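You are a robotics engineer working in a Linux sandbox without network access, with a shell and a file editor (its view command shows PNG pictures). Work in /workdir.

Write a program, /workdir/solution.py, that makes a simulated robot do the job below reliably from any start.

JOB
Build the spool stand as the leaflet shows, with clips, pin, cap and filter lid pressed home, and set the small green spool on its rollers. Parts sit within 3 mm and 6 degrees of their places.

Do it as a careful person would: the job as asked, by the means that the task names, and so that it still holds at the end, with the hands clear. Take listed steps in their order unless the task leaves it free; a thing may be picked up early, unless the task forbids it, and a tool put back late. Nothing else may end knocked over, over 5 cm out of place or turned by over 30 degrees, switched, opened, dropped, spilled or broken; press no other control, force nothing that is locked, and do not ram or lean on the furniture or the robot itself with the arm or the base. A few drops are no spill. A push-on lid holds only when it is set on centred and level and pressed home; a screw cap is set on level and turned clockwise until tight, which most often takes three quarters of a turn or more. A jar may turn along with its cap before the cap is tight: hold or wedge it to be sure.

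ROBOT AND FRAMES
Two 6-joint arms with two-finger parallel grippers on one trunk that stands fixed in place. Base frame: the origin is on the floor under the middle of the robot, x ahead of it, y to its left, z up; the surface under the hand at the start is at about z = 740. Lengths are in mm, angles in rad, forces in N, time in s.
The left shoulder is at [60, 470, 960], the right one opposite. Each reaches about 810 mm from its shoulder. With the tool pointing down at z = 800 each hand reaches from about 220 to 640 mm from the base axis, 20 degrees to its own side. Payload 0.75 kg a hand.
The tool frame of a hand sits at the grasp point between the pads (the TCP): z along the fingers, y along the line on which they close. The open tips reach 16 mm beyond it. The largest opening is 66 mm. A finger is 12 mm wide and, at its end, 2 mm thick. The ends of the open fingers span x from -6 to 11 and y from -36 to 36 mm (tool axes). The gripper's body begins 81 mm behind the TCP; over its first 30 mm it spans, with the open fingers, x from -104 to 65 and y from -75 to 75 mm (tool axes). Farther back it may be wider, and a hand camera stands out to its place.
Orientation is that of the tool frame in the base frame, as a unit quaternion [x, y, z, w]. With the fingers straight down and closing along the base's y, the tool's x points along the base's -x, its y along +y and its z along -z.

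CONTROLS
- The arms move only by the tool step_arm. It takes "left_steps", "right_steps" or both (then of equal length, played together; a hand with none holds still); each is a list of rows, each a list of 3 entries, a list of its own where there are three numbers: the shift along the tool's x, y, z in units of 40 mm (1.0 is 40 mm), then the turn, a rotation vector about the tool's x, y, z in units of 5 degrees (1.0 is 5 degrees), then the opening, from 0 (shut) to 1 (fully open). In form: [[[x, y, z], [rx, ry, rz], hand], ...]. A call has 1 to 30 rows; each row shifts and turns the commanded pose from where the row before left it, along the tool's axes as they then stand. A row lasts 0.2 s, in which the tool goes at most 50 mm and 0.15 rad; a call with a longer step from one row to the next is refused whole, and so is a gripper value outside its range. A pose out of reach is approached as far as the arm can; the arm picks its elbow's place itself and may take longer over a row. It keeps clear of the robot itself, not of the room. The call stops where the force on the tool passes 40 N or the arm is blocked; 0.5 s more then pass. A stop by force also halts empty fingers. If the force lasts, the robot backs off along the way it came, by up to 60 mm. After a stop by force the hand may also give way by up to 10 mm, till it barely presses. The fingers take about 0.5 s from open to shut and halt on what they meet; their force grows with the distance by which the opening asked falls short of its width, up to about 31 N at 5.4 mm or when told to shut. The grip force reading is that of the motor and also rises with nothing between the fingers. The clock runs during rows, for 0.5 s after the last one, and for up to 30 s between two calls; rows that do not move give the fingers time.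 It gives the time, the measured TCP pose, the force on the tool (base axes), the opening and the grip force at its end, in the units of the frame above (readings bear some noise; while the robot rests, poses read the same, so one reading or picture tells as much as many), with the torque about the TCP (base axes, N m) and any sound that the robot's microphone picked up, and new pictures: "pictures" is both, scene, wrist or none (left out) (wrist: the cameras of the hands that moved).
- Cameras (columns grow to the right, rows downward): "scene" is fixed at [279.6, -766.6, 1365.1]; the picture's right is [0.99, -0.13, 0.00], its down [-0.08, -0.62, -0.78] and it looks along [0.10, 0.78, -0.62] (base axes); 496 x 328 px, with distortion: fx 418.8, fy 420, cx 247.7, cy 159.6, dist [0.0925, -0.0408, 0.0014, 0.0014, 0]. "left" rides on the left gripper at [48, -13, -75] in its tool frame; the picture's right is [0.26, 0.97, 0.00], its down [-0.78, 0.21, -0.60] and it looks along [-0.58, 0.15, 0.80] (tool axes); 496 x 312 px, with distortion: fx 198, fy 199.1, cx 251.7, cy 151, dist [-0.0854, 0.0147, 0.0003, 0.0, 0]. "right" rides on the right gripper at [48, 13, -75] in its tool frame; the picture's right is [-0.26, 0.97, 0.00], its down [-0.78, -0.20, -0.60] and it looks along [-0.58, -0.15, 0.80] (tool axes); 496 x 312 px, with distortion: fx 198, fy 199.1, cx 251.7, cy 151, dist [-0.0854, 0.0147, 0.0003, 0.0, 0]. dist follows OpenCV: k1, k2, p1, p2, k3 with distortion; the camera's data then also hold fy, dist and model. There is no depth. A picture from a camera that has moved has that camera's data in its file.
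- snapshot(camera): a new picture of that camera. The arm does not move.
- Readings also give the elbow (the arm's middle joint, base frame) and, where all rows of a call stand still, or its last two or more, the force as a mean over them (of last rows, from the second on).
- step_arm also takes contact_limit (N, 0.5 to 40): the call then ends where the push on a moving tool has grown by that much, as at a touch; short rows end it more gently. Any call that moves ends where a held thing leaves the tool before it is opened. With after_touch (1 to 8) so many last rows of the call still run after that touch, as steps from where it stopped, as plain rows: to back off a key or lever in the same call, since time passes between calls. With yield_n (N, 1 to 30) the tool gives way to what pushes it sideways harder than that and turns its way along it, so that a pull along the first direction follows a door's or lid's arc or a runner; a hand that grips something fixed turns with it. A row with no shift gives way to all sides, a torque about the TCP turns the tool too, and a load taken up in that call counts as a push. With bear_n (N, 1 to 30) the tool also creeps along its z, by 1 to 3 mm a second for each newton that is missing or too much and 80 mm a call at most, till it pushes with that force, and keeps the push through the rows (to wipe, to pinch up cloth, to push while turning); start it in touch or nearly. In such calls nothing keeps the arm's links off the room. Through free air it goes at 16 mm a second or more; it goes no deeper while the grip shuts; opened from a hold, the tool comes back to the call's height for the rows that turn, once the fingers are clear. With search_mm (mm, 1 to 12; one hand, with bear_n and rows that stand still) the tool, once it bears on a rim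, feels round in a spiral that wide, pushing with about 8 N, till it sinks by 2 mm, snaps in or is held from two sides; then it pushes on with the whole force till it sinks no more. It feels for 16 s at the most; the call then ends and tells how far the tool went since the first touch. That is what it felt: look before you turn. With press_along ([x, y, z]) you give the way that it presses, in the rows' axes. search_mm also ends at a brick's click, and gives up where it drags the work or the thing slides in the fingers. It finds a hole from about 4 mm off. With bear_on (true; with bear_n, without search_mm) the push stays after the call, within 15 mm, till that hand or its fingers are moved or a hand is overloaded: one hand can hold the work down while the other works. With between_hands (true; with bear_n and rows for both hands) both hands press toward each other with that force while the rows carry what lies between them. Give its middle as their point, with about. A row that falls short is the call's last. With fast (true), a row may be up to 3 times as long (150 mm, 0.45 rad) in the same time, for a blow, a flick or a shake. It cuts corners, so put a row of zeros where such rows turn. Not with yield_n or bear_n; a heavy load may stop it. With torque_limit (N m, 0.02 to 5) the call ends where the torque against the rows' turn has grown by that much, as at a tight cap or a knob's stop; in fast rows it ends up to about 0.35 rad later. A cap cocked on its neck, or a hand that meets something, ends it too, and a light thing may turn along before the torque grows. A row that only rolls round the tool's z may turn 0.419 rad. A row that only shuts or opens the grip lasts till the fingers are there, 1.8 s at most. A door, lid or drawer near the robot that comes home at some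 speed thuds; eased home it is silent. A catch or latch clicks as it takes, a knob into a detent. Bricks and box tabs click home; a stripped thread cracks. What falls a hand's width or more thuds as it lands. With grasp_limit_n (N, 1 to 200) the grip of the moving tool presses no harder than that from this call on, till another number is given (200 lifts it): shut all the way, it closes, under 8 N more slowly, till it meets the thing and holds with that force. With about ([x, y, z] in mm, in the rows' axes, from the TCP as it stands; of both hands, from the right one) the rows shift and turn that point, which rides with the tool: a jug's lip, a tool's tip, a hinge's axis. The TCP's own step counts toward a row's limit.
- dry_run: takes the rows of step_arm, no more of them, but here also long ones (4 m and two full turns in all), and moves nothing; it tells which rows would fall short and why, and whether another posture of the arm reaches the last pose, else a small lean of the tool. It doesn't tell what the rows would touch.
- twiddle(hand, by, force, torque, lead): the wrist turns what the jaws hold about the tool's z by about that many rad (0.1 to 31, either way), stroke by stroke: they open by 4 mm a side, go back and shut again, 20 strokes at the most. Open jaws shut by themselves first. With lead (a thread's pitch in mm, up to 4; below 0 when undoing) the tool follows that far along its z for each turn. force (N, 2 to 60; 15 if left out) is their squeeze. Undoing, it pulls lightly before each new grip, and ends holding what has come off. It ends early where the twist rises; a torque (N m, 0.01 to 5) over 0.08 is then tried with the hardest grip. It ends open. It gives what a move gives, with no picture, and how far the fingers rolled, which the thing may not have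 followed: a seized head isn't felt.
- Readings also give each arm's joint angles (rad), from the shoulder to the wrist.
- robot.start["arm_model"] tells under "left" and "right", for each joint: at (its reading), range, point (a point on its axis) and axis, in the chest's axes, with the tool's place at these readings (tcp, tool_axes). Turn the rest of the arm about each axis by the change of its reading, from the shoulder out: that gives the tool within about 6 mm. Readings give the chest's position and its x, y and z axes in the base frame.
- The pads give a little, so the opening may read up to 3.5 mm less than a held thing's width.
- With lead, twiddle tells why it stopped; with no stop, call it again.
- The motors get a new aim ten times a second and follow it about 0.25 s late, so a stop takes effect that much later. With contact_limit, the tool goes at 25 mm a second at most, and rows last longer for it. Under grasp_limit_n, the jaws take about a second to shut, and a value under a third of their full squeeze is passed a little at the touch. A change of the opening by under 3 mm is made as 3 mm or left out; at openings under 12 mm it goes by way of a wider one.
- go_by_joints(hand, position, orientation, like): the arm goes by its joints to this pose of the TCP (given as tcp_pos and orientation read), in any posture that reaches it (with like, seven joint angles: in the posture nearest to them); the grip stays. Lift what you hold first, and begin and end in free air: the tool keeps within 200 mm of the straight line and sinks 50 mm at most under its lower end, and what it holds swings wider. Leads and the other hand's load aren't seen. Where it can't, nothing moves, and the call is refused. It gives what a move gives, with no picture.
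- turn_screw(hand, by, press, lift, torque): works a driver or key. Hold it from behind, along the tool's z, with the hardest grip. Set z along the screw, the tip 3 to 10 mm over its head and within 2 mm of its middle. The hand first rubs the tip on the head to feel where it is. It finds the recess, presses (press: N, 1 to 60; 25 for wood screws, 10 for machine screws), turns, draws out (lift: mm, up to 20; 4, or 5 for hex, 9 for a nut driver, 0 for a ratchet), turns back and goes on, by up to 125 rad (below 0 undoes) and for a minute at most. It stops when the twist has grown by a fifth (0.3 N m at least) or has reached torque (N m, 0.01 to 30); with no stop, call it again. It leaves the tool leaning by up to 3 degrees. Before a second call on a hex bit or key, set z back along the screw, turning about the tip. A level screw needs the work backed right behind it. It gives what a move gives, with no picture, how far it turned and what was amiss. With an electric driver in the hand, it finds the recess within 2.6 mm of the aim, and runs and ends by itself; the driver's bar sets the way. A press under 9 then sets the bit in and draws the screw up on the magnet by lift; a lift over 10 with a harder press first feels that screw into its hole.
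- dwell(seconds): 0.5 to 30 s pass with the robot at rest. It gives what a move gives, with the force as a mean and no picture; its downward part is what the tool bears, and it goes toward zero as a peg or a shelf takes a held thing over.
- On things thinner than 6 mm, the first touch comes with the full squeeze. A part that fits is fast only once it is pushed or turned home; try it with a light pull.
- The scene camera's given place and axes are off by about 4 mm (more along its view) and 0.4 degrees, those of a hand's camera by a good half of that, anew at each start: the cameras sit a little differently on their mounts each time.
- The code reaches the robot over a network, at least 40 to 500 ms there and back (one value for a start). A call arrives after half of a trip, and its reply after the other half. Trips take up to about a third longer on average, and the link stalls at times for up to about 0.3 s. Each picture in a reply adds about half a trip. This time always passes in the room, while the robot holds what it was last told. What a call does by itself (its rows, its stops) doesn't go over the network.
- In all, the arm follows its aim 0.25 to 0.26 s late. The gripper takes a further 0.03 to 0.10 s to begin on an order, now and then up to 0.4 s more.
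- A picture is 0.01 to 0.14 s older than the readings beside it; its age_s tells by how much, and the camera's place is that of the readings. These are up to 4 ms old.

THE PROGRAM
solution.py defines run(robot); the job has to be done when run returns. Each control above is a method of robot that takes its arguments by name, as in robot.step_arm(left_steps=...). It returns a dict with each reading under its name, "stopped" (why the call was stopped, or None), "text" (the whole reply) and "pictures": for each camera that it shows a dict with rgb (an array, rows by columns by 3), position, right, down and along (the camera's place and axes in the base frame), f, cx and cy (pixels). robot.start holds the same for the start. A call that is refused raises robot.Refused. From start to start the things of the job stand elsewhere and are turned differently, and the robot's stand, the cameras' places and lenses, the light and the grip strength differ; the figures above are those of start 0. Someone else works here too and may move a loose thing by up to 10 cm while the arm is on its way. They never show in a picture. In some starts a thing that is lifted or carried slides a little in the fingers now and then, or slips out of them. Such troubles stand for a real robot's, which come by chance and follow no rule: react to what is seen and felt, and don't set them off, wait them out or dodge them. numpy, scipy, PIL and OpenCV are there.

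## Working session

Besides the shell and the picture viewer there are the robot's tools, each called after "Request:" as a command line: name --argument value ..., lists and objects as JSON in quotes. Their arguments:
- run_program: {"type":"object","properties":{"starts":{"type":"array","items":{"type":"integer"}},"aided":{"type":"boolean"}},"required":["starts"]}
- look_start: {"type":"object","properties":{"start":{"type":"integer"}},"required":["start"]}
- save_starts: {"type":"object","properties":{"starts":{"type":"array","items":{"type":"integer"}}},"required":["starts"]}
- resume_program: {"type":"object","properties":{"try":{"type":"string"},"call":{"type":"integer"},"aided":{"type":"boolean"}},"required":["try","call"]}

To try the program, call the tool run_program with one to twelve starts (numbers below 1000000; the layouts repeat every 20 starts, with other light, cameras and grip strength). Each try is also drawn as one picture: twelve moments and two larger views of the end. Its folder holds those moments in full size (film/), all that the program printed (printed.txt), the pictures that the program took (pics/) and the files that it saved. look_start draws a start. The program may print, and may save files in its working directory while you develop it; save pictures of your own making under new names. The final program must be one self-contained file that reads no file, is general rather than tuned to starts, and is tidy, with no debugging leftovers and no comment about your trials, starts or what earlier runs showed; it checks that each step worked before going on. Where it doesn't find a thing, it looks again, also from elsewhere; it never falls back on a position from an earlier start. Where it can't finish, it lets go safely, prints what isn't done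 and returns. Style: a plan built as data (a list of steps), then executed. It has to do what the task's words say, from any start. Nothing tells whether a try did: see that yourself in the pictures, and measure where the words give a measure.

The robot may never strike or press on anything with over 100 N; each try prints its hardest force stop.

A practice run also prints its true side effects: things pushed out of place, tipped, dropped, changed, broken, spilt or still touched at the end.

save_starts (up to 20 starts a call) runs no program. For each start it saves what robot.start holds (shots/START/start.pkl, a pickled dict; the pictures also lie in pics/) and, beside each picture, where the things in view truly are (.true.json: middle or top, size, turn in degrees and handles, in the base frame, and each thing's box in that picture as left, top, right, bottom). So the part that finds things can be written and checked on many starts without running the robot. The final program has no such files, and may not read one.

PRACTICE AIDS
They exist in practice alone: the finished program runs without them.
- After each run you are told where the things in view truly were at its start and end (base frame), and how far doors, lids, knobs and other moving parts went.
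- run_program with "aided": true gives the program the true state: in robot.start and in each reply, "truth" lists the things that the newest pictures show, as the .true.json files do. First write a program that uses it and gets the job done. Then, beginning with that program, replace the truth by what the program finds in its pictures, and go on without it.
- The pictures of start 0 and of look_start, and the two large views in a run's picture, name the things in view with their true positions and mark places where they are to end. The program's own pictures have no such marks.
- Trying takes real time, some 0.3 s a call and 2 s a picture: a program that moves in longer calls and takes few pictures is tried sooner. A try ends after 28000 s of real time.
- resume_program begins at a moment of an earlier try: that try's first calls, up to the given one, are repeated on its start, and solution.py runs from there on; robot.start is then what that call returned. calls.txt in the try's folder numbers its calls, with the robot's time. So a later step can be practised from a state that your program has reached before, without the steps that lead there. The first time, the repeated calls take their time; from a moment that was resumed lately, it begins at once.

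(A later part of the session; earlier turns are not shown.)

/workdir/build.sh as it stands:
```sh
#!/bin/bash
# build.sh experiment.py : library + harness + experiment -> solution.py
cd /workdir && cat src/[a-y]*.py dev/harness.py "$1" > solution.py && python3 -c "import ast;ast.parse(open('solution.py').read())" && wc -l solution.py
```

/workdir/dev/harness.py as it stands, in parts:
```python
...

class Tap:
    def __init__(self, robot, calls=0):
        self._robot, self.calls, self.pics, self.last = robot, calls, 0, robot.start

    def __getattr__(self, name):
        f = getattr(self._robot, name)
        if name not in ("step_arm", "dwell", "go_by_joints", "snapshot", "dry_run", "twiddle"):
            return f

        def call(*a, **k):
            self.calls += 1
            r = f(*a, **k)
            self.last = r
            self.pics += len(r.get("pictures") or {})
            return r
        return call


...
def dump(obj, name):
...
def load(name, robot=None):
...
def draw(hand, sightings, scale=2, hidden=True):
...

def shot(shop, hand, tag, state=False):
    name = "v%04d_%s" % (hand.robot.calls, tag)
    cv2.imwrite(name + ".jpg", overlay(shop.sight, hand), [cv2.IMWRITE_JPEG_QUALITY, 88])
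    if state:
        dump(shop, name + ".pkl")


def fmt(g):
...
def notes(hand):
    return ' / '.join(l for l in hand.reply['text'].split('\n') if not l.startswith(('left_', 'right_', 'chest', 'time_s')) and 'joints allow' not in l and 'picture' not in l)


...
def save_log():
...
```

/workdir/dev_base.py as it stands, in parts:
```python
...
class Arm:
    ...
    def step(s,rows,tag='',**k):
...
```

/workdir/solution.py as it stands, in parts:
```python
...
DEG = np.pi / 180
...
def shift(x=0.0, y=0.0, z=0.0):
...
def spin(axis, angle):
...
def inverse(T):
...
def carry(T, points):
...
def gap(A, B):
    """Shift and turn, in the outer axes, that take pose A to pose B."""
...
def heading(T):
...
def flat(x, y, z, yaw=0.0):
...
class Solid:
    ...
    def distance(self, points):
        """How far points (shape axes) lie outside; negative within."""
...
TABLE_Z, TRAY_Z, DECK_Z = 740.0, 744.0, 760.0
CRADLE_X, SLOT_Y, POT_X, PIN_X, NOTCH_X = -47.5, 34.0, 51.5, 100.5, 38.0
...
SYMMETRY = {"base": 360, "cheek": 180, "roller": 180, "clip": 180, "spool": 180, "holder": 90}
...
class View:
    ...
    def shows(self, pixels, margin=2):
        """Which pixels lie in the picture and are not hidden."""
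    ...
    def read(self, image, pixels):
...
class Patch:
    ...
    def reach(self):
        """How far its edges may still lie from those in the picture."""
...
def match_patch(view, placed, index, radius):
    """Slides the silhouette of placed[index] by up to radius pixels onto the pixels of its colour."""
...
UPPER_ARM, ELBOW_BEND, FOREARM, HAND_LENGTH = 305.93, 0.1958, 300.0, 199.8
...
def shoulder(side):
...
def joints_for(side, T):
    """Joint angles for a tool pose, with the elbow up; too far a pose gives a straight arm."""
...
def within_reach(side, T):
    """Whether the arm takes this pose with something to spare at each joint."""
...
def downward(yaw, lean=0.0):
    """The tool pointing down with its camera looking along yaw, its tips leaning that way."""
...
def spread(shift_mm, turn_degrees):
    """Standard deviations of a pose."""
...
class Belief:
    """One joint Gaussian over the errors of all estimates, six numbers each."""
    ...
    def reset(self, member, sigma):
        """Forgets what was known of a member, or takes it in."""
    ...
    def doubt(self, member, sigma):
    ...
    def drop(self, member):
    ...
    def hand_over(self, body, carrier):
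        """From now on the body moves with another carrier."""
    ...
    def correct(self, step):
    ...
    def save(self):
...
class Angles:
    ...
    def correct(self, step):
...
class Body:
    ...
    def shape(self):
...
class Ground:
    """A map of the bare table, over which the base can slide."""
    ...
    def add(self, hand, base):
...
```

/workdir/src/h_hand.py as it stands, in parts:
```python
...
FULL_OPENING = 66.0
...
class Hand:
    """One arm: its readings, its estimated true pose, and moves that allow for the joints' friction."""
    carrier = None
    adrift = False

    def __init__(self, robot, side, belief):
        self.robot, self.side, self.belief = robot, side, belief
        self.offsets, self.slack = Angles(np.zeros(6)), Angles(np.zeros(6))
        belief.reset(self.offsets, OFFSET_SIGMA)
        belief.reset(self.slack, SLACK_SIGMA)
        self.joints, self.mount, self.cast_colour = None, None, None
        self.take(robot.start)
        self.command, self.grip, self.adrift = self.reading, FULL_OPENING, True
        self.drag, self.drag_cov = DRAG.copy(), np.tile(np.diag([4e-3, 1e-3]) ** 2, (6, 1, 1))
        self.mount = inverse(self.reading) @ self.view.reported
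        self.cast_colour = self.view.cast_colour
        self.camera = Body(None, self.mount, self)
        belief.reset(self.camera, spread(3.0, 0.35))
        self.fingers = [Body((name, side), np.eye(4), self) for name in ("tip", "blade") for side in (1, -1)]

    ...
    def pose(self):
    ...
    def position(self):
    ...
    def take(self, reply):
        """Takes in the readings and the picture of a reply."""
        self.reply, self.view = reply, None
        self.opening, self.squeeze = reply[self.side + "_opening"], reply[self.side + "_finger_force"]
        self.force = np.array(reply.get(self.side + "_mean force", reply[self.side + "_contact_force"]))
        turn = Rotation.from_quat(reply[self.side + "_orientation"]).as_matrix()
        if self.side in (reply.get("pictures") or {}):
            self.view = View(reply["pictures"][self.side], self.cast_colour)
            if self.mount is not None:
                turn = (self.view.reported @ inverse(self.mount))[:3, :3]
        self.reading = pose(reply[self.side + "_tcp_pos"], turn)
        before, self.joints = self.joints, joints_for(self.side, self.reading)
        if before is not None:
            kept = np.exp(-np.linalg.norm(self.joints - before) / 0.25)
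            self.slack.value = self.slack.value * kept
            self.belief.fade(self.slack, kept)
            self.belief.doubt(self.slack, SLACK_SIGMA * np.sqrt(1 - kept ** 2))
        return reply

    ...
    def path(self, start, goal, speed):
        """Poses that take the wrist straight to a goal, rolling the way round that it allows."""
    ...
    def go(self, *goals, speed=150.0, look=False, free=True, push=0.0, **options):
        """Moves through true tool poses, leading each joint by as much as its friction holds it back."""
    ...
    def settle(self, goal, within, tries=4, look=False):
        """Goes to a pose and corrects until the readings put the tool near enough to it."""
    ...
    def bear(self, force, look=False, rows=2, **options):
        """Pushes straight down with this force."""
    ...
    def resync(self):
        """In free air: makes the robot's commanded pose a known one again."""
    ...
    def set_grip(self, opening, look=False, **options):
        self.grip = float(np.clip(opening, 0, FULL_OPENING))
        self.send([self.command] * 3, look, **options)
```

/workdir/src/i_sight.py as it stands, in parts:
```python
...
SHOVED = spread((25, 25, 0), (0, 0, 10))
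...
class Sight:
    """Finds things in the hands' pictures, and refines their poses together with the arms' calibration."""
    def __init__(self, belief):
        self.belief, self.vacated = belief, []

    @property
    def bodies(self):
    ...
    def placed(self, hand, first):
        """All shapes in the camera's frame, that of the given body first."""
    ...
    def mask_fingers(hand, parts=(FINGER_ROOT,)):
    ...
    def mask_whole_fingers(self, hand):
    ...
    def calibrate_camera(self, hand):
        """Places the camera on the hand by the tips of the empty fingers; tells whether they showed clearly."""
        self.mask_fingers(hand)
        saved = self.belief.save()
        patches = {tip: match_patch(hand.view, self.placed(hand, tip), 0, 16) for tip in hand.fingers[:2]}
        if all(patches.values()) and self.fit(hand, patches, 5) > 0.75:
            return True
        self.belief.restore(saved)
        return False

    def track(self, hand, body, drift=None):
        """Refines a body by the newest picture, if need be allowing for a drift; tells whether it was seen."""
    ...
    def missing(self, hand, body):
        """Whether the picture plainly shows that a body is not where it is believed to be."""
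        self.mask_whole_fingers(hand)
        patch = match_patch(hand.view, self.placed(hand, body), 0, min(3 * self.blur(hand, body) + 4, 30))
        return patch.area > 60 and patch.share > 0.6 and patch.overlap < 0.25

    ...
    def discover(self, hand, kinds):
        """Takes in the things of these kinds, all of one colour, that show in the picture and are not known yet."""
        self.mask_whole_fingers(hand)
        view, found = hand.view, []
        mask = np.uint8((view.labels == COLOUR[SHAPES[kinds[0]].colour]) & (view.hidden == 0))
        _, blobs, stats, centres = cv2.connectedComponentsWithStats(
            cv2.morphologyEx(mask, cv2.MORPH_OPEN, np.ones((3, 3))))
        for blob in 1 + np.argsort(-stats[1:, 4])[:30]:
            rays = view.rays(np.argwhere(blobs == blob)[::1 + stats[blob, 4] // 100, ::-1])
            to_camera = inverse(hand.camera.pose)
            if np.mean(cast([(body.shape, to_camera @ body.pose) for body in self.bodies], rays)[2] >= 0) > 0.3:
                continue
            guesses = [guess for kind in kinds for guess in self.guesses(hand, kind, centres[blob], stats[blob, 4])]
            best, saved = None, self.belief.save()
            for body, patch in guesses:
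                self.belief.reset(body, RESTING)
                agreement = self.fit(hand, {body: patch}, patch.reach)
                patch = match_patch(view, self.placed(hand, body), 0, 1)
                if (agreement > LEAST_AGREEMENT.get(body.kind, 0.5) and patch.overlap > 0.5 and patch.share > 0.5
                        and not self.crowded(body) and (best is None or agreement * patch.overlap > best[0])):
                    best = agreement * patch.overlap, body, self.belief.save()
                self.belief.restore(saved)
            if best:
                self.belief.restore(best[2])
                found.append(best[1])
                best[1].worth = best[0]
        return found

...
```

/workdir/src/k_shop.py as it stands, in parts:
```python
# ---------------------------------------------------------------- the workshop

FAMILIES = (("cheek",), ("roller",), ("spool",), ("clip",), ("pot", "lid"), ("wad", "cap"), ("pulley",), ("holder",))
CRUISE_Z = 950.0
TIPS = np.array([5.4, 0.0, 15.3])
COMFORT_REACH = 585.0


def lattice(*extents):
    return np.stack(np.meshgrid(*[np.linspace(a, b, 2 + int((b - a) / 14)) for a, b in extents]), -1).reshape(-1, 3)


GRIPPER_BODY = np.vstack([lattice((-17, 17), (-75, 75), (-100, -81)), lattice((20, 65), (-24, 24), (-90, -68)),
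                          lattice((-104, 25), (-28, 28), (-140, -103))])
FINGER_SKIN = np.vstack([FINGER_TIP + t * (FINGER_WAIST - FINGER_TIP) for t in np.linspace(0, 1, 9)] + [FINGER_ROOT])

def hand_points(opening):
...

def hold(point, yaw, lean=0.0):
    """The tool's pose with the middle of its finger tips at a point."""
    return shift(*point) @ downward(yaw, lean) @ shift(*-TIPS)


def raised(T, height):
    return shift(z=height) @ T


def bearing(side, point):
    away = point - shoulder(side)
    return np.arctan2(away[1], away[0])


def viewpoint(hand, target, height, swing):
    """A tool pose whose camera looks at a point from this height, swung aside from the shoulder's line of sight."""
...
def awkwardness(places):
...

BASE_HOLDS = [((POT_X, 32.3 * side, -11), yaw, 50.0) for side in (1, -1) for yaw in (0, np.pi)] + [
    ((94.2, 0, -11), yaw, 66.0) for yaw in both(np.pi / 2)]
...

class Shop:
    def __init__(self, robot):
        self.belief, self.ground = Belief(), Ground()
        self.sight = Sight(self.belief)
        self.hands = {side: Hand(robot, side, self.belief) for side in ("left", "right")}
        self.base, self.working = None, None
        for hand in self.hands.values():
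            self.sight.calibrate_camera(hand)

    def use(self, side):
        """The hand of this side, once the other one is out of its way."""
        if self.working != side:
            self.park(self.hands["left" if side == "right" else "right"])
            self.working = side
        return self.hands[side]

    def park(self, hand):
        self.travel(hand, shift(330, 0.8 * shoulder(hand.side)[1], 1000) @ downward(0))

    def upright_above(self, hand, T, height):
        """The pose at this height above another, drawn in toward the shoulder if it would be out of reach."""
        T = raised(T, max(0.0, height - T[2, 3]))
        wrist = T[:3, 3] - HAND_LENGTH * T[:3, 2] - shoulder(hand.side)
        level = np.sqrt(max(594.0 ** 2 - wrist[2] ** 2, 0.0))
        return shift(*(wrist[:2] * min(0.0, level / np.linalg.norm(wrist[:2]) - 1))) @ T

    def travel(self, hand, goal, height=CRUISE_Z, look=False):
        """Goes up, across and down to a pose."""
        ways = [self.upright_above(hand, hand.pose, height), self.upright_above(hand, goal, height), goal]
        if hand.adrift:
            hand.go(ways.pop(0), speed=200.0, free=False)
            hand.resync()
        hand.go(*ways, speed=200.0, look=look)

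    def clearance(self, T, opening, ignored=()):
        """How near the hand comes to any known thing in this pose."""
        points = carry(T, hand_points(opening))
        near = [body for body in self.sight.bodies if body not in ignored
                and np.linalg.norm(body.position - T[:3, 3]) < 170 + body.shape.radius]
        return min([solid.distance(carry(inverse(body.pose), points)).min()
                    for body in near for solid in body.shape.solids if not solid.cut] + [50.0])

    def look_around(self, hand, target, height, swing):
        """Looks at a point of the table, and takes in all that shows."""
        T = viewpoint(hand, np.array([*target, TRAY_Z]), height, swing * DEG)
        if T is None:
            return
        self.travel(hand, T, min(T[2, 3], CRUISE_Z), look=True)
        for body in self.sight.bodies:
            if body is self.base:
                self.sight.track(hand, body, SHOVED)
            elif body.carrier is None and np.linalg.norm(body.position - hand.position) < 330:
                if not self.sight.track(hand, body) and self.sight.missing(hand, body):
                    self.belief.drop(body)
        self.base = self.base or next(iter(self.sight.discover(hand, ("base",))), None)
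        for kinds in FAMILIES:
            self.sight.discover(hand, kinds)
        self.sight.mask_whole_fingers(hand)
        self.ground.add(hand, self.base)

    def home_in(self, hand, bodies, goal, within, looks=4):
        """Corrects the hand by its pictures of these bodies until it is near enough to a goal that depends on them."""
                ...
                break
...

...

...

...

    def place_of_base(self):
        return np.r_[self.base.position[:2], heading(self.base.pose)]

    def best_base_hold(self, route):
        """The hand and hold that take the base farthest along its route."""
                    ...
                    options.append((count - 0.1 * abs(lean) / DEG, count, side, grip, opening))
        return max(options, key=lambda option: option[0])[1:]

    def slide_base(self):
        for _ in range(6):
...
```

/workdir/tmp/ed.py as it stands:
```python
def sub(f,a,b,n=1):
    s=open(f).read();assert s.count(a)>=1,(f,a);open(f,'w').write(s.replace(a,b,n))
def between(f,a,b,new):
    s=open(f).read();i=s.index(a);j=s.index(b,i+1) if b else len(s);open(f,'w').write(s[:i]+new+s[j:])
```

View /workdir/tmp/m.png

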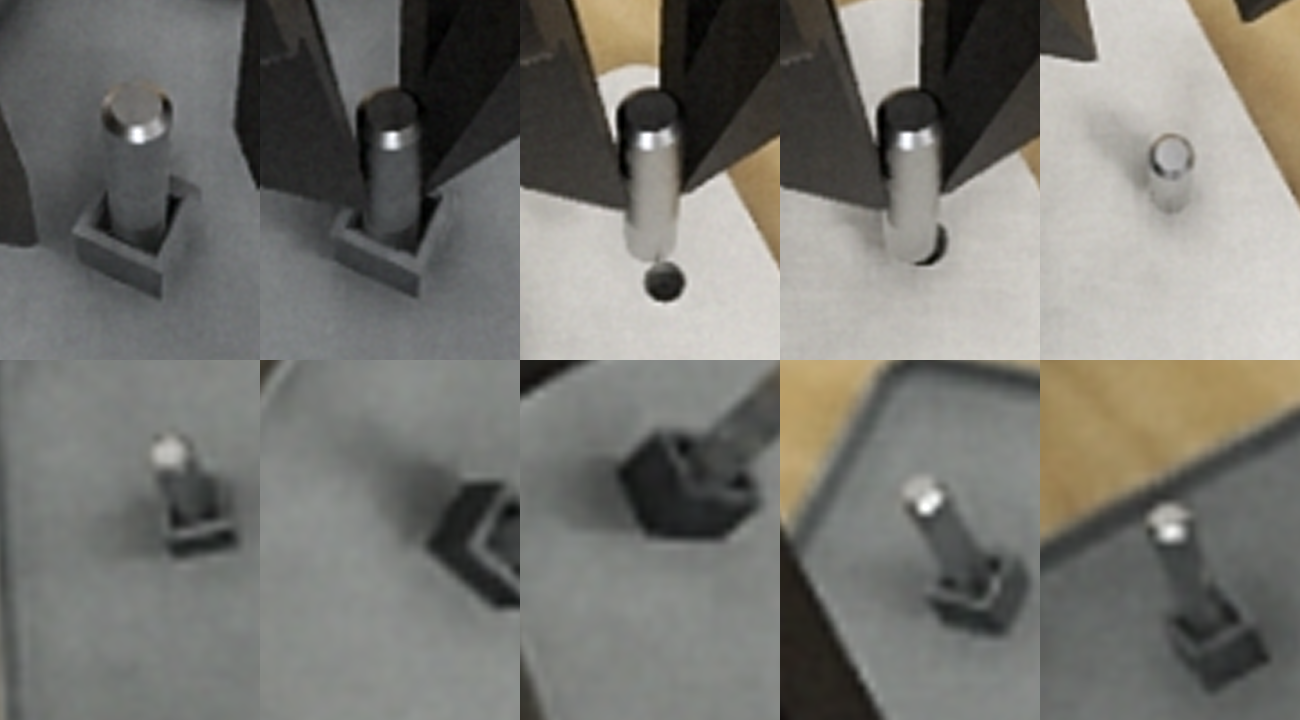

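```bash
cd /workdir && cp -r src old/src_a && python3 - <<'E'
s=open('src/k_shop.py').read()
exec(open('tmp/ed.py').read())
open('src/k_plan.py','w').write('''# ---------------------------------------------------------------- the plan

TIPS = np.array([5.4, 0.0, 15.3])


def hold(point, yaw, lean=0.0):
    """The tool's pose with the middle of its finger tips at a point."""
    return shift(*point) @ downward(yaw, lean) @ shift(*-TIPS)


@dataclass
class Part:
    """How a kind of part is held: its width there, how deep the finger tips go, and the tool's possible yaws."""
    kind: str
    side: str
    width: float
    tips: float
    yaws: tuple = range(0, 360, 20)
    shifts: tuple = (0,)
    rolls: tuple = (0,)
    stored_as: str = None

    @property
    def opening(self):
        return min(self.width + 22, FULL_OPENING)

    @property
    def kinds(self):
        return self.kind, self.stored_as

    def held_by(self, hand):
        return 0.65 * self.width - 1 < hand.opening < self.width + 2.5

    def holds(self):
        """Poses of the tool in the part's frame, each with a price."""
        for yaw in self.yaws:
            for lean in range(-10, 41, 5):
                for x in self.shifts:
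                    yield hold((x, 0, self.tips), yaw * DEG, lean * DEG), 0.5 * abs(lean) + 0.3 * abs(x)

    def seats(self, place):
        """The equivalent poses of the part in its place on the base, each with a price."""
        return [(flat(*place, yaw * DEG) @ spin(Y, roll * DEG), 0.4 * abs(roll))
                for yaw in range(0, 360, SYMMETRY.get(self.kind, 20)) for roll in self.rolls]


CHEEK = Part("cheek", "left", 7.6, 33, (0, 180), (0, -12, 12))
ROLLER = Part("roller", "left", 22, -6, (90, 270), rolls=range(-30, 31, 5))
CLIP = Part("clip", "right", 14, 13.5, (0, 180))
POT = Part("pot", "right", 30, 20)
WAD = Part("wad", "right", 22, 21)
LID = Part("lid", "right", 36, 5)
PIN = Part("pin", "right", 8, 23, stored_as="holder")
PULLEY = Part("pulley", "right", 32, 2.5)
CAP = Part("cap", "right", 16, 4.5)
SPOOL = Part("spool", "left", 45, 30, (0, 180))


@dataclass
class Step:
    """One part, its place on the base, and how far above that it first meets its seat or is let go."""
    name: str
    part: Part
    place: tuple
    depth: float
    pressed: bool = False
    fall: float = 0.0
    rides_on: str = None


PLAN = [
    *[Step("cheek in its slot", CHEEK, (CRADLE_X, y, -14), 14) for y in both(SLOT_Y)],
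    *[Step("roller in its notches", ROLLER, (CRADLE_X + x, 0, 20.7), 21.3) for x in both(NOTCH_X)],
    *[Step("clip over an axle", CLIP, (CRADLE_X + x, y, 26), 12, pressed=True, rides_on="cheek")
      for x in both(NOTCH_X) for y in both(SLOT_Y)],
    Step("filter pot in its hole", POT, (POT_X, 0, -14), 14),
    Step("wad in the pot", WAD, (POT_X, 0, -10), 30, fall=12),
    Step("lid on the pot", LID, (POT_X, 0, 14), 6, pressed=True),
    Step("pin in its hole", PIN, (PIN_X, 0, -14), 14, pressed=True),
    Step("pulley on the pin", PULLEY, (PIN_X, 0, 0), 26),
    Step("cap on the pin", CAP, (PIN_X, 0, 15.5), 10, pressed=True),
    Step("spool on the rollers", SPOOL, (CRADLE_X, 0, 92.2), 6),
]

# Where a hand looks: x and y (toward its own side), the camera's height, and its swing in degrees.
SURVEY = [(420, 0, 300, 0), (420, 0, 220, 40), (400, 0, 200, -35),
          (430, 300, 260, 0), (460, 300, 250, 40), (430, 300, 240, -40)]
SEARCH = [(x, y, 230, swing) for swing in (15, -35) for x in (340, 490) for y in (0, 150, 300, 450)]


''')
shop='''# ---------------------------------------------------------------- the workshop

FAMILIES = (("cheek",), ("roller",), ("spool",), ("clip",), ("pot", "lid"), ("wad", "cap"), ("pulley",), ("holder",))
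CRUISE_Z = 950.0
COMFORT_REACH = 585.0
NUDGED = spread((4, 4, 0), (0, 0, 4))
BASE_HOLDS = [((POT_X, 32.3 * side, -11), yaw, 50.0) for side in (1, -1) for yaw in (0, np.pi)] + [
    ((94.2, 0, -11), yaw, 66.0) for yaw in both(np.pi / 2)]


class Trouble(Exception):
    """Something went wrong that a fresh attempt may mend."""


'''
def grab(a,b): return s[s.index(a):s.index(b)]
shop+=grab('def lattice','def hold(')+grab('def raised','BASE_HOLDS')
shop+='''class Shop:
    """The two hands and what they know of the table."""

    def __init__(self, robot):
        self.belief, self.ground = Belief(), Ground()
        self.sight = Sight(self.belief)
        self.hands = {side: Hand(robot, side, self.belief) for side in ("left", "right")}
        self.base, self.working, self.seats = None, None, {}
        for hand in self.hands.values():
            self.sight.calibrate_camera(hand)

    def use(self, side):
        """The hand of this side, once the other one is out of its way."""
        if self.working != side:
            self.park(self.hands["left" if side == "right" else "right"])
            self.working = side
        return self.hands[side]

    def park(self, hand):
        self.travel(hand, shift(330, 0.8 * shoulder(hand.side)[1], 1000) @ downward(0), CRUISE_Z)

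    def loose(self, *kinds):
        return [body for body in self.sight.bodies if body.kind in kinds and body not in self.seats]

    def travel(self, hand, goal, height, look=False):
        """Goes up, across and down to a pose, at this height or as much higher as the things in the way need."""
        for height in height + np.arange(8) * 20:
            ways = [lifted(hand.side, hand.pose, height), lifted(hand.side, goal, height)]
            if min(self.clearance(hand, T, hand.grip) for T in hand.path(*ways, 130.0)) > 22:
                break
        if hand.adrift:
            hand.go(ways.pop(0), speed=200.0, free=False)
            hand.resync()
        return hand.go(*ways, goal, speed=200.0, look=look)

    def clearance(self, hand, T, opening, ignored=None):
        """How near the hand and its load come to any known thing in this pose."""
        loads = [body for body in self.sight.bodies if body.carrier is hand]
        points = carry(T, np.vstack([hand_points(opening)] + [
            carry(load.value, lattice(*zip(load.shape.low, load.shape.high))) for load in loads]))
        near = [body for body in self.sight.bodies if body not in loads + [ignored]
                and np.linalg.norm(body.position - T[:3, 3]) < 170 + body.shape.radius]
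        return min([solid.distance(carry(inverse(body.pose), points)).min()
                    for body in near for solid in body.shape.solids if not solid.cut] + [50.0])

    def look_at(self, hand, target, height, swing):
        """Takes a picture of a point of the table; tells whether the hand could get there."""
        for height in height + np.arange(4) * 30:
            T = viewpoint(hand, np.array([*target, TRAY_Z]), height, swing * DEG)
            if T is not None and self.clearance(hand, T, hand.grip) > 25:
                return self.travel(hand, T, min(T[2, 3], CRUISE_Z), look=True)
        return False

    def take_stock(self, hand):
        """Brings what is known of the loose things up to date with the hand's picture."""
        for body in self.sight.bodies:
            if body.carrier is None and (body is self.base or np.linalg.norm(body.position - hand.position) < 330):
                if not self.sight.track(hand, body, SHOVED if body is self.base else None):
                    if self.sight.missing(hand, body):
                        self.forget(body)
        if self.base is None:
            for self.base in self.sight.discover(hand, ("base",)):
                for body in self.seats:
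                    body.carrier = self.base
        for kinds in FAMILIES:
            self.sight.discover(hand, kinds)
        self.sight.mask_whole_fingers(hand)
        self.ground.add(hand, self.base)
        shot(self, hand, 'stock')  # dev

    def forget(self, body):
        log('forget', body.kind, body.position)  # dev
        self.belief.drop(body)
        self.seats.pop(body, None)
        if body is self.base:
            self.base = None

    def look_around(self, side, views, until=lambda: False):
        """Looks from one viewpoint after another, unless what is sought is known."""
        sign = 1 if side == "left" else -1
        for x, y, height, swing in views:
            if not until() and self.look_at(self.use(side), (x, sign * y), height, sign * swing):
                self.take_stock(self.hands[side])

    def search(self, side, near, found):
        """Looks for something with this hand, around a place first, and then with the other hand."""
        for side in (side, "left" if side == "right" else "right"):
            x, y = near[0], near[1] * (1 if side == "left" else -1)
            views = sorted(SURVEY + SEARCH, key=lambda view: np.hypot(view[0] - x, view[1] - y))
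            self.look_around(side, [(x, y, 220, swing) for swing in (0, 40, -40) if y > -120] + views, found)
        return found()

    def find_base(self, side, near=(420, 0)):
        if not self.search(side, near, lambda: self.base is not None):
            raise Trouble("the base is nowhere to be seen")

    def see_base(self, hand, drift=SHOVED):
        """Tracks the base in the newest picture, or else from farther off; tells whether that picture served."""
        if self.sight.track(hand, self.base, drift):
            return True
        log('base unseen %.2f' % self.sight.worth); shot(self, hand, 'nobase', True)  # dev
        place = self.base.position[:2]
        for swing in (0, 35, -35):
            if self.look_at(hand, place, 240, swing) and self.sight.track(hand, self.base, SHOVED):
                return False
        self.forget(self.base)
        self.find_base(hand.side, place)
        return False

'''
shop+=grab('    def place_of_base','    def slide_base').replace("return max(options, key=lambda option: option[0])[1:]","return max(options, key=lambda option: option[0], default=(0, 0, None, None, 0))[1:]")
shop+='''    def position_base(self):
        """Slides the base over the bare table to where both hands reach all its seats with ease."""
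        for _ in range(7):
            self.find_base("right")
            self.ground.draw()
            route = self.ground.route(self.place_of_base(), awkwardness)
            now, then = awkwardness(route[[0, -1]])
            count, side, grip, opening = self.best_base_hold(route)
            log('route', len(route), route[0] * (1, 1, 1 / DEG), route[-1] * (1, 1, 1 / DEG), '%.0f -> %.0f' % (now, then), count, side)  # dev
            if now < then + 4 or count < 2:
                return
            hand = self.use(side)
            if self.grasp_base(hand, grip, opening):
                self.drag_base(hand, route[:count])
                hand.set_grip(opening)
                hand.go(raised(hand.pose, 60), look=True, free=False)
                if self.see_base(hand):
                    self.take_stock(hand)

    def grasp_base(self, hand, grip, opening):
        """Grips the base between its pot hole and its rim, unless it has been moved meanwhile."""
        hand.grip, expected = opening, self.base.pose
        self.travel(hand, raised(expected @ grip, 50), 880.0, look=True)
        for _ in range(4):
            if not self.see_base(hand) or np.abs(gap(expected, self.base.pose) / NUDGED.clip(1e-2)).max() > 3:
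                return False
            above = raised(self.base.pose @ grip, 22)
            if (np.abs(gap(hand.pose, above)[:3]) < (1.5, 1.5, 4)).all():
                break
            hand.settle(above, (1.5, 1.5, 4), look=True)
        hand.go(self.base.pose @ grip, speed=60, free=False)
        log('base down', fmt(gap(hand.pose, self.base.pose @ grip)))  # dev
        if gap(self.base.pose @ grip, hand.pose)[2] < 5:
            hand.set_grip(0)
            if hand.opening > 25:
                return True
            hand.set_grip(opening)
        hand.go(raised(hand.pose, 40), free=False)
        return False

    def drag_base(self, hand, route):
        self.belief.doubt(self.base, spread((1.5, 1.5, 0), (0, 0, 1)))
        grip = inverse(self.base.pose) @ hand.pose
        hand.go(*[flat(x, y, DECK_Z, turn) @ grip for x, y, turn in route], speed=60, free=False)
        T = hand.pose @ inverse(grip)
        log('slid', fmt(gap(T, flat(*route[-1, :2], DECK_Z, route[-1, 2]))), hand.force, notes(hand))  # dev
        self.base.value = flat(T[0, 3], T[1, 3], DECK_Z, heading(T))
        self.belief.doubt(self.base, spread((6, 6, 0), (0, 0, 4)))
        hand.go(hand.pose, free=False)


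'''
shop=shop.replace('def bearing(','''def lifted(side, T, height):
    """The pose at this height above another, drawn in toward the shoulder if it would be out of reach."""
    T = raised(T, max(0.0, height - T[2, 3]))
    wrist = T[:3, 3] - HAND_LENGTH * T[:3, 2] - shoulder(side)
    level = np.sqrt(max(594.0 ** 2 - wrist[2] ** 2, 0.0))
    return shift(*(wrist[:2] * min(0.0, level / np.linalg.norm(wrist[:2]) - 1))) @ T


def bearing(''')
open('src/l_shop.py','w').write(shop)
open('src/m_fit.py','w').write('''# ---------------------------------------------------------------- fitting one part

SLIPPED = spread((2, 0.5, 2), (2, 5, 2))
PLAY = spread((0.4, 0.3, 0.3), (1.5, 0.3, 0.3))
ASIDE = [(0, 0), (0, 0), (0, 0), (1.2, 0), (0, 1.2), (-1.2, 0), (0, -1.2), (0, 0), (2, 0), (-2, 0)]
PUSHES = (8, 14, 20, 25, 30, 34)


class Fitting:
    """One attempt at one step: a part is chosen, fetched, put in its place, and checked."""

    def __init__(self, shop, step):
        self.shop, self.sight, self.belief = shop, shop.sight, shop.belief
        self.step, self.part = step, step.part
        self.hand = self.body = self.grip = self.seat = None

    def run(self):
        self.choose()
        try:
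            self.pick()
            self.bring()
            self.enter()
            self.lower()
        finally:
            self.let_go()
        self.check()

    def hindrance(self, hand, T, opening, body):
        """A price for working in this pose, rising as the hand nears things or the ends of its reach."""
        if not (within_reach(hand.side, T) and within_reach(hand.side, raised(T, 30))):
            return np.inf
        q, room = joints_for(hand.side, T), self.shop.clearance(hand, T, opening, body)
        back = carry(T, GRIPPER_BODY) @ (1, 0, -0.3) + 0.3 * TABLE_Z
        return (max(0, 12 - room) ** 2 / 2 + 20 * max(0, 0.75 - q[2]) + 1.5 * abs(q[5])
                + max(0, back.max() - 590) / 5)

    def ways(self, hand):
        """Each way for a hand to take a part to its place: its price, the body, the hold and the seat."""
        prices, seats = {}, self.part.seats(self.step.place)
        for body in self.shop.loose(*self.part.kinds):
            for grip, price in self.part.holds():
                price += self.hindrance(hand, body.pose @ grip, self.part.opening, body)
                for seat, more in seats if np.isfinite(price) else []:
                    T = self.shop.base.pose @ seat @ grip
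                    key = tuple(np.round(T.ravel(), 2))
                    if key not in prices:
                        prices[key] = self.hindrance(hand, T, self.part.width + 8, body)
                    yield price + more + prices[key], hand, body, grip, seat

    def choose(self):
        ways = [way for hand in self.shop.hands.values() for way in self.ways(hand) if np.isfinite(way[0])]
        if not ways:
            raise Trouble("no hand reaches both the part and its place")
        price, self.hand, self.body, self.grip, self.seat = min(ways, key=lambda way: way[0])
        log('==', self.step.name, self.hand.side, 'price %.0f lean %.0f/%.0f' % (price, np.arccos(-self.grip[2, 2]) / DEG, np.arccos(-(self.seat @ self.grip)[2, 2]) / DEG))  # dev
        self.shop.use(self.hand.side)

    def pick(self):
        hand, body = self.hand, self.body
        hand.grip, T = self.part.opening, body.pose @ self.grip
        self.shop.travel(hand, lifted(hand.side, T, T[2, 3] + 50), T[2, 3] + 50, look=True)
        seen = self.sight.track(hand, body, NUDGED)
        log('hover', seen, '%.2f' % self.sight.worth, fmt(gap(T, body.pose @ self.grip))); shot(self.shop, hand, body.kind + '_hover', True)  # dev
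        if not seen and not self.part.stored_as and self.sight.missing(hand, body):
            self.shop.forget(body)
            raise Trouble("the part is no longer where it was")
        hand.go(raised(body.pose @ self.grip, 25), body.pose @ self.grip, speed=80, look=True)
        seen = self.sight.track(hand, body, NUDGED)
        log('around', seen, '%.2f' % self.sight.worth, fmt(gap(hand.pose, body.pose @ self.grip))); shot(self.shop, hand, body.kind + '_around', True)  # dev
        if np.abs(gap(hand.pose, body.pose @ self.grip)[:3]).max() > 1.0:
            hand.settle(body.pose @ self.grip, 1.0)
        hand.set_grip(0, look=True)
        self.belief.doubt(body, spread((1.0, 1.0, 0.2), (0.7, 0.7, 1.5)))
        seen = self.sight.track(hand, body, NUDGED)
        log('shut', hand.opening, hand.squeeze, seen, '%.2f' % self.sight.worth, fmt(gap(hand.pose, body.pose @ self.grip))); shot(self.shop, hand, body.kind + '_shut', True)  # dev
        self.sight.vacated.append(body.position)
        self.belief.hand_over(body, hand)
        self.belief.doubt(body, spread(0.3, 1.0))
        body.kind = self.part.kind
        self.expect_held()
        hand.go(raised(hand.pose, 30), speed=80, free=False)
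        self.expect_held()

    def expect_held(self):
        if self.hand.lost or not self.part.held_by(self.hand):
            raise Trouble("the part is not in the fingers")

    def place(self):
        """The part's place in the room, as the part that it rides on stands now."""
        base, guide = self.shop.base, self.guide()
        if guide is None:
            return base.pose @ self.seat
        return shift(*(guide.pose @ inverse(self.shop.seats[guide]) @ self.seat)[:3, 3]) @ pose(
            turn=(base.pose @ self.seat)[:3, :3])

    def guide(self):
        guides = [body for body in self.shop.seats if body.kind == self.step.rides_on]
        return min(guides, key=lambda body: np.linalg.norm((body.value - self.seat)[:3, 3]), default=None)

    def goal(self, height, aside=(0, 0)):
        """The tool's pose with the part this high above its place."""
        return shift(*aside, height) @ self.place() @ inverse(self.body.value)

    def height(self):
        return self.body.position[2] - self.place()[2, 3]

    def refresh(self):
        """Tracks the base, the guide and the held part in the newest picture."""
        self.expect_held()
        self.belief.doubt(self.shop.base, spread((0.2, 0.2, 0), (0, 0, 0.1)))
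        self.belief.doubt(self.body, spread((0.15, 0.05, 0.15), 0.3))
        seen = self.sight.track(self.hand, self.shop.base, NUDGED)
        worths = [self.sight.worth * seen]  # dev
        if self.guide() is not None:
            self.belief.doubt(self.guide(), PLAY / 2)
            seen = self.sight.track(self.hand, self.guide())
            worths += [self.sight.worth * seen]  # dev
        seen = self.sight.track(self.hand, self.body, SLIPPED)
        log('see', ' '.join('%.2f' % w for w in worths + [self.sight.worth * seen]), fmt(gap(self.place(), self.body.pose)), 'in hand', fmt(gap(inverse(self.grip), self.body.value))); shot(self.shop, self.hand, self.body.kind + '_see', True)  # dev

    def bring(self):
        """Carries the part to a place above its seat from which the base shows."""
        for _ in range(3):
            above = lifted(self.hand.side, self.goal(0), self.goal(self.step.depth + 35)[2, 3])
            self.shop.use(self.hand.side)
            self.shop.travel(self.hand, above, above[2, 3], look=True)
            self.expect_held()
            if self.shop.see_base(self.hand) and np.linalg.norm(gap(above, self.goal(0))[:2]) < 40:
                break
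        self.refresh()

    def enter(self):
        """Lowers the part till it is past the mouth of its seat, aiming anew whenever it lands on the rim."""
        hand, mouth = self.hand, self.step.depth
        for count, aside in enumerate(ASIDE):
            hand.go(self.goal(mouth + 6, aside), speed=60, look=True)
            self.refresh()
            hand.go(self.goal(mouth - 6, aside), speed=30, free=False)
            log('try', count, fmt(gap(self.place(), self.body.pose)), hand.force, notes(hand))  # dev
            if self.height() > mouth - 2.5 and count % 2 and self.part.side == "right":
                hand.bear(8, search_mm=4)
                log('search', fmt(gap(self.place(), self.body.pose)), hand.force, notes(hand))  # dev
            self.expect_held()
            if self.height() < mouth - 2.5:
                return
            hand.go(self.goal(mouth + 15), speed=60, free=False)
        raise Trouble("the part does not go in")

    def lower(self):
        """Takes the part to the bottom of its seat, and presses a push fit till it snaps."""
        hand = self.hand
        hand.go(self.goal(self.step.fall or -3), speed=30, free=False)
        log('in', fmt(gap(self.place(), self.body.pose)), hand.force, notes(hand))  # dev
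        for push in PUSHES if self.step.pressed else PUSHES[:1]:
            if hand.snapped or (not self.step.pressed and self.height() < self.step.fall + 1.5):
                return
            hand.go(self.goal(self.step.fall - 2), speed=30, push=push)
            log('press', push, fmt(gap(self.place(), self.body.pose)), hand.force, notes(hand))  # dev

    def let_go(self):
        hand, body = self.hand, self.body
        if body.carrier is hand:
            held = self.part.held_by(hand) and not hand.lost
            self.belief.hand_over(body, self.shop.base)
            hand.go(hand.pose, free=False)
            hand.set_grip(self.part.width + 12)
            if not held:
                self.shop.forget(body)
        hand.go(raised(hand.pose, 45), speed=80, look=True, free=False)

    def check(self):
        """Looks whether the part sits in its place; from then on it counts as part of the stand."""
        hand, body = self.hand, self.body
        body.correct(np.r_[0, 0, -self.step.fall, 0, 0, 0])
        self.belief.doubt(body, spread((0.7, 0.7, 1.5), 2))
        self.sight.track(hand, self.shop.base, NUDGED)
        seen = self.sight.track(hand, body, spread(3, 5))
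        off = gap(self.seat, body.value)
        log('left', seen, '%.2f' % self.sight.worth, fmt(off), 'snapped' * hand.snapped); shot(self.shop, hand, body.kind + '_left', True)  # dev
        if self.step.pressed and not hand.snapped:
            raise Trouble("the part did not snap home")
        if seen and off[2] > 3:
            raise Trouble("the part stands proud of its place")
        self.shop.seats[body] = body.value = self.seat
        self.belief.reset(body, PLAY)


''')
open('src/z_main.py','w').write('''# ---------------------------------------------------------------- the job

ATTEMPTS = 5


def carry_out(shop, step, needed):
    """Does one step of the plan, in several attempts if need be."""
    part, near = step.part, np.array([400.0, 0.6 * shoulder(step.part.side)[1]])
    for attempt in range(1, ATTEMPTS + 1):
        fitting = Fitting(shop, step)
        try:
            shop.find_base(part.side)
            shop.search(part.side, near, lambda: len(shop.loose(*part.kinds)) >= needed)
            if not shop.loose(*part.kinds):
                raise Trouble("the part is nowhere to be seen")
            return fitting.run()
        except Trouble as trouble:
            print(f"{step.name}, attempt {attempt}: {trouble}")
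            if fitting.body is None or attempt == ATTEMPTS:
                raise
            near = fitting.body.position[:2]


def run(robot):
    robot = Tap(robot)  # dev
    shop, undone = Shop(robot), list(PLAN)
    try:
        for side in ("right", "left"):
            shop.look_around(side, SURVEY)
        log(' '.join('%s%s' % (b.kind, b.position[:2]) for b in shop.sight.bodies))  # dev
        shop.position_base()
        while undone:
            dump(shop, 'ck%03d.pkl' % robot.calls)  # dev
            carry_out(shop, undone[0], sum(step.part is undone[0].part for step in undone))
            undone.pop(0)
    except (Trouble, robot.Refused) as trouble:
        print(f"Giving up: {trouble}. Not done: {', '.join(step.name for step in undone)}.")
    else:
        print("The spool stand is built and the spool is on its rollers.")
    for hand in shop.hands.values():
        shop.park(hand)
    finish(shop)  # dev
''')
import os;os.remove('src/k_shop.py')
sub('src/h_hand.py','''    carrier = None
    adrift = False
''','''    carrier = None
''')
sub('src/h_hand.py','''        self.joints, self.mount, self.cast_colour = None, None, None
''','''        self.joints, self.mount, self.cast_colour = None, None, None
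        self.snapped = self.lost = False
''')
sub('src/h_hand.py','''        self.reply, self.view = reply, None
''','''        self.reply, self.view = reply, None
        self.snapped |= "snap" in reply.get("text", "").partition("heard:")[2].partition("\\n")[0]
        self.lost |= "left the tool" in reply.get("text", "")
''')
sub('src/h_hand.py','''        self.grip = float(np.clip(opening, 0, FULL_OPENING))
''','''        self.grip = float(np.clip(opening, 0, FULL_OPENING))
        if not opening:
            self.snapped = self.lost = False
''')
sub('src/i_sight.py','''        self.belief, self.vacated = belief, []
''','''        self.belief, self.vacated = belief, []
        self.worth = 0  # dev
''')
sub('src/i_sight.py','''        self.mask_fingers(hand)
        saved = self.belief.save()
        for doubt in''','''        self.worth = 0  # dev
        if hand.view is None:
            return False
        self.mask_fingers(hand)
        saved = self.belief.save()
        for doubt in''')
sub('src/i_sight.py','''        self.mask_whole_fingers(hand)
        patch = match_patch(hand.view, self.placed(hand, body), 0, min(3 * self.blur''','''        if hand.view is None:
            return False
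        self.mask_whole_fingers(hand)
        patch = match_patch(hand.view, self.placed(hand, body), 0, min(3 * self.blur''')
sub('src/i_sight.py','''                best[1].worth = best[0]
''','''                log('found', best[1].kind, best[1].position, '%.2f' % best[0])  # dev
''')
h=open('dev/harness.py').read()
h=h.replace('''def shot(shop, hand, tag, state=False):
''','''def shot(shop, hand, tag, state=False):
    if hand.view is None:
        return
''').replace('''        dump(shop, name + ".pkl")''','''        shots, shop.ground.shots = shop.ground.shots, []
        dump(shop, name + ".pkl")
        shop.ground.shots = shots''')
h=h.replace("and 'picture' not in l)","and 'picture' not in l and 'stops so far' not in l)")
h=h.replace('''        self._robot, self.calls, self.pics, self.last = robot, calls, 0, robot.start
''','''        self._robot, self.calls, self.pics, self.last = robot, calls, 0, robot.start
        TAPS[:] = [self]
''').replace("class Tap:","TAPS = []\n\n\nclass Tap:")
h+='''

def log(*a):
    print('%3d' % (TAPS[0].calls if TAPS else 0), *a)


def finish(shop):
    save_log()
    for side in ('right', 'left'):
        pass
    print('.' * 60 + '\\n' * 2500)
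'''
open('dev/harness.py','w').write(h)
open('build.sh','w').write('''#!/bin/bash
# build.sh [experiment.py | final]
cd /workdir
if [ "$1" = final ]; then cat src/[a-z]*.py | grep -v '# dev$' > solution.py
else cat src/[a-y]*.py dev/harness.py src/z_main.py $1 > solution.py; fi
python3 -c "import ast;ast.parse(open('solution.py').read())" && wc -l solution.py
''')
E
./build.sh; python3 -m pyflakes solution.py 2>/dev/null | head
```

```text
1830 solution.py
```

Request:
run_program --starts '[2,5]' --aided true

```text
start 2: the program ran to its end; ended at 661 s after 284 calls; force stops 1, the hardest at 40 N; side effects: none; picture: runs/021_start2/film.png
truly, at the start (base frame, mm): spool stand base middle [427.0, 53.0, 750.0], turned 108.0 degrees; side cheek middle [290.0, 416.0, 770.0], turned -85.0 degrees; spool roller middle [317.0, 329.0, 758.0], turned -85.0 degrees; side cheek middle [350.0, 421.0, 770.0], turned -85.0 degrees; spool roller middle [322.0, 274.0, 758.0], turned -85.0 degrees; filter pot middle [350.0, -186.0, 761.0], turned -94.0 degrees; filter wad middle [345.0, -256.0, 759.0], turned -94.0 degrees; guide pulley middle [420.0, -261.0, 751.0], turned -94.0 degrees; small green spool middle [439.0, 375.0, 814.0], turned -85.0 degrees; axle clip middle [275.0, -177.0, 756.0], turned -94.0 degrees; axle clip middle [272.0, -231.0, 756.0], turned -94.0 degrees; axle clip middle [268.0, -286.0, 756.0], turned -94.0 degrees; axle clip middle [265.0, -341.0, 756.0], turned -94.0 degrees; filter lid middle [341.0, -331.0, 752.0], turned -94.0 degrees; pulley pin middle [425.0, -191.0, 764.0], turned -94.0 degrees; pin cap middle [415.0, -336.0, 751.0], turned -94.0 degrees
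truly, at the end (base frame, mm): spool stand base middle [357.0, -1.0, 750.0], turned -15.0 degrees; side cheek middle [302.0, -21.0, 772.0], turned -15.0 degrees; spool roller middle [383.0, -21.0, 771.0], turned 115.0 degrees; side cheek middle [394.0, 22.0, 786.0], turned 163.0 degrees; spool roller middle [299.0, 28.0, 774.0], turned -54.0 degrees; filter pot middle [347.0, -188.0, 761.0], turned -94.0 degrees; filter wad middle [342.0, -257.0, 759.0], turned -94.0 degrees; guide pulley middle [417.0, -262.0, 751.0], turned -94.0 degrees; small green spool middle [439.0, 376.0, 814.0], turned -86.0 degrees; axle clip middle [265.0, -11.0, 799.0], turned 165.0 degrees; axle clip middle [311.0, 171.0, 747.0], turned -9.0 degrees; axle clip middle [357.0, 33.0, 812.0], turned 162.0 degrees; axle clip middle [339.0, -30.0, 799.0], turned 165.0 degrees; filter lid middle [338.0, -332.0, 752.0], turned -94.0 degrees; pulley pin middle [421.0, -192.0, 764.0], turned -94.0 degrees; pin cap middle [413.0, -337.0, 751.0], turned -94.0 degrees

start 5: the program ran to its end; ended at 561 s after 284 calls; force stops 0; side effects: none; picture: runs/021_start5/film.png
truly, at the start (base frame, mm): spool stand base middle [409.0, 137.0, 750.0], turned -95.0 degrees; side cheek middle [311.0, 520.0, 770.0], turned -86.0 degrees; spool roller middle [337.0, 432.0, 758.0], turned -86.0 degrees; side cheek middle [371.0, 524.0, 770.0], turned -86.0 degrees; spool roller middle [341.0, 378.0, 758.0], turned -86.0 degrees; filter pot middle [420.0, -88.0, 761.0], turned -87.0 degrees; filter wad middle [424.0, -158.0, 759.0], turned -87.0 degrees; guide pulley middle [498.0, -154.0, 751.0], turned -87.0 degrees; small green spool middle [460.0, 476.0, 814.0], turned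 -86.0 degrees; axle clip middle [345.0, -87.0, 756.0], turned -87.0 degrees; axle clip middle [348.0, -142.0, 756.0], turned -87.0 degrees; axle clip middle [350.0, -197.0, 756.0], turned -87.0 degrees; axle clip middle [353.0, -252.0, 756.0], turned -87.0 degrees; filter lid middle [427.0, -233.0, 752.0], turned -87.0 degrees; pulley pin middle [495.0, -84.0, 764.0], turned -87.0 degrees; pin cap middle [502.0, -229.0, 751.0], turned -87.0 degrees
truly, at the end (base frame, mm): spool stand base middle [377.0, 33.0, 750.0], turned 0.0 degrees; side cheek middle [330.0, -1.0, 772.0], turned 180.0 degrees; filter pot middle [428.0, 33.0, 763.0], turned -71.0 degrees; guide pulley middle [478.0, 33.0, 767.0], turned -114.0 degrees; small green spool middle [330.0, 30.0, 851.0], turned 0.0 degrees; axle clip middle [292.0, -1.0, 798.0], turned 179.0 degrees; axle clip middle [368.0, -1.0, 798.0], turned 180.0 degrees; filter lid middle [428.0, 33.0, 782.0], turned -54.0 degrees; pin cap middle [478.0, 34.0, 784.0], turned -74.0 degrees; spool stand parts tray middle [399.0, 472.0, 746.0], turned -86.0 degrees; spool stand fittings tray middle [426.0, -167.0, 748.0], turned -86.0 degrees
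```

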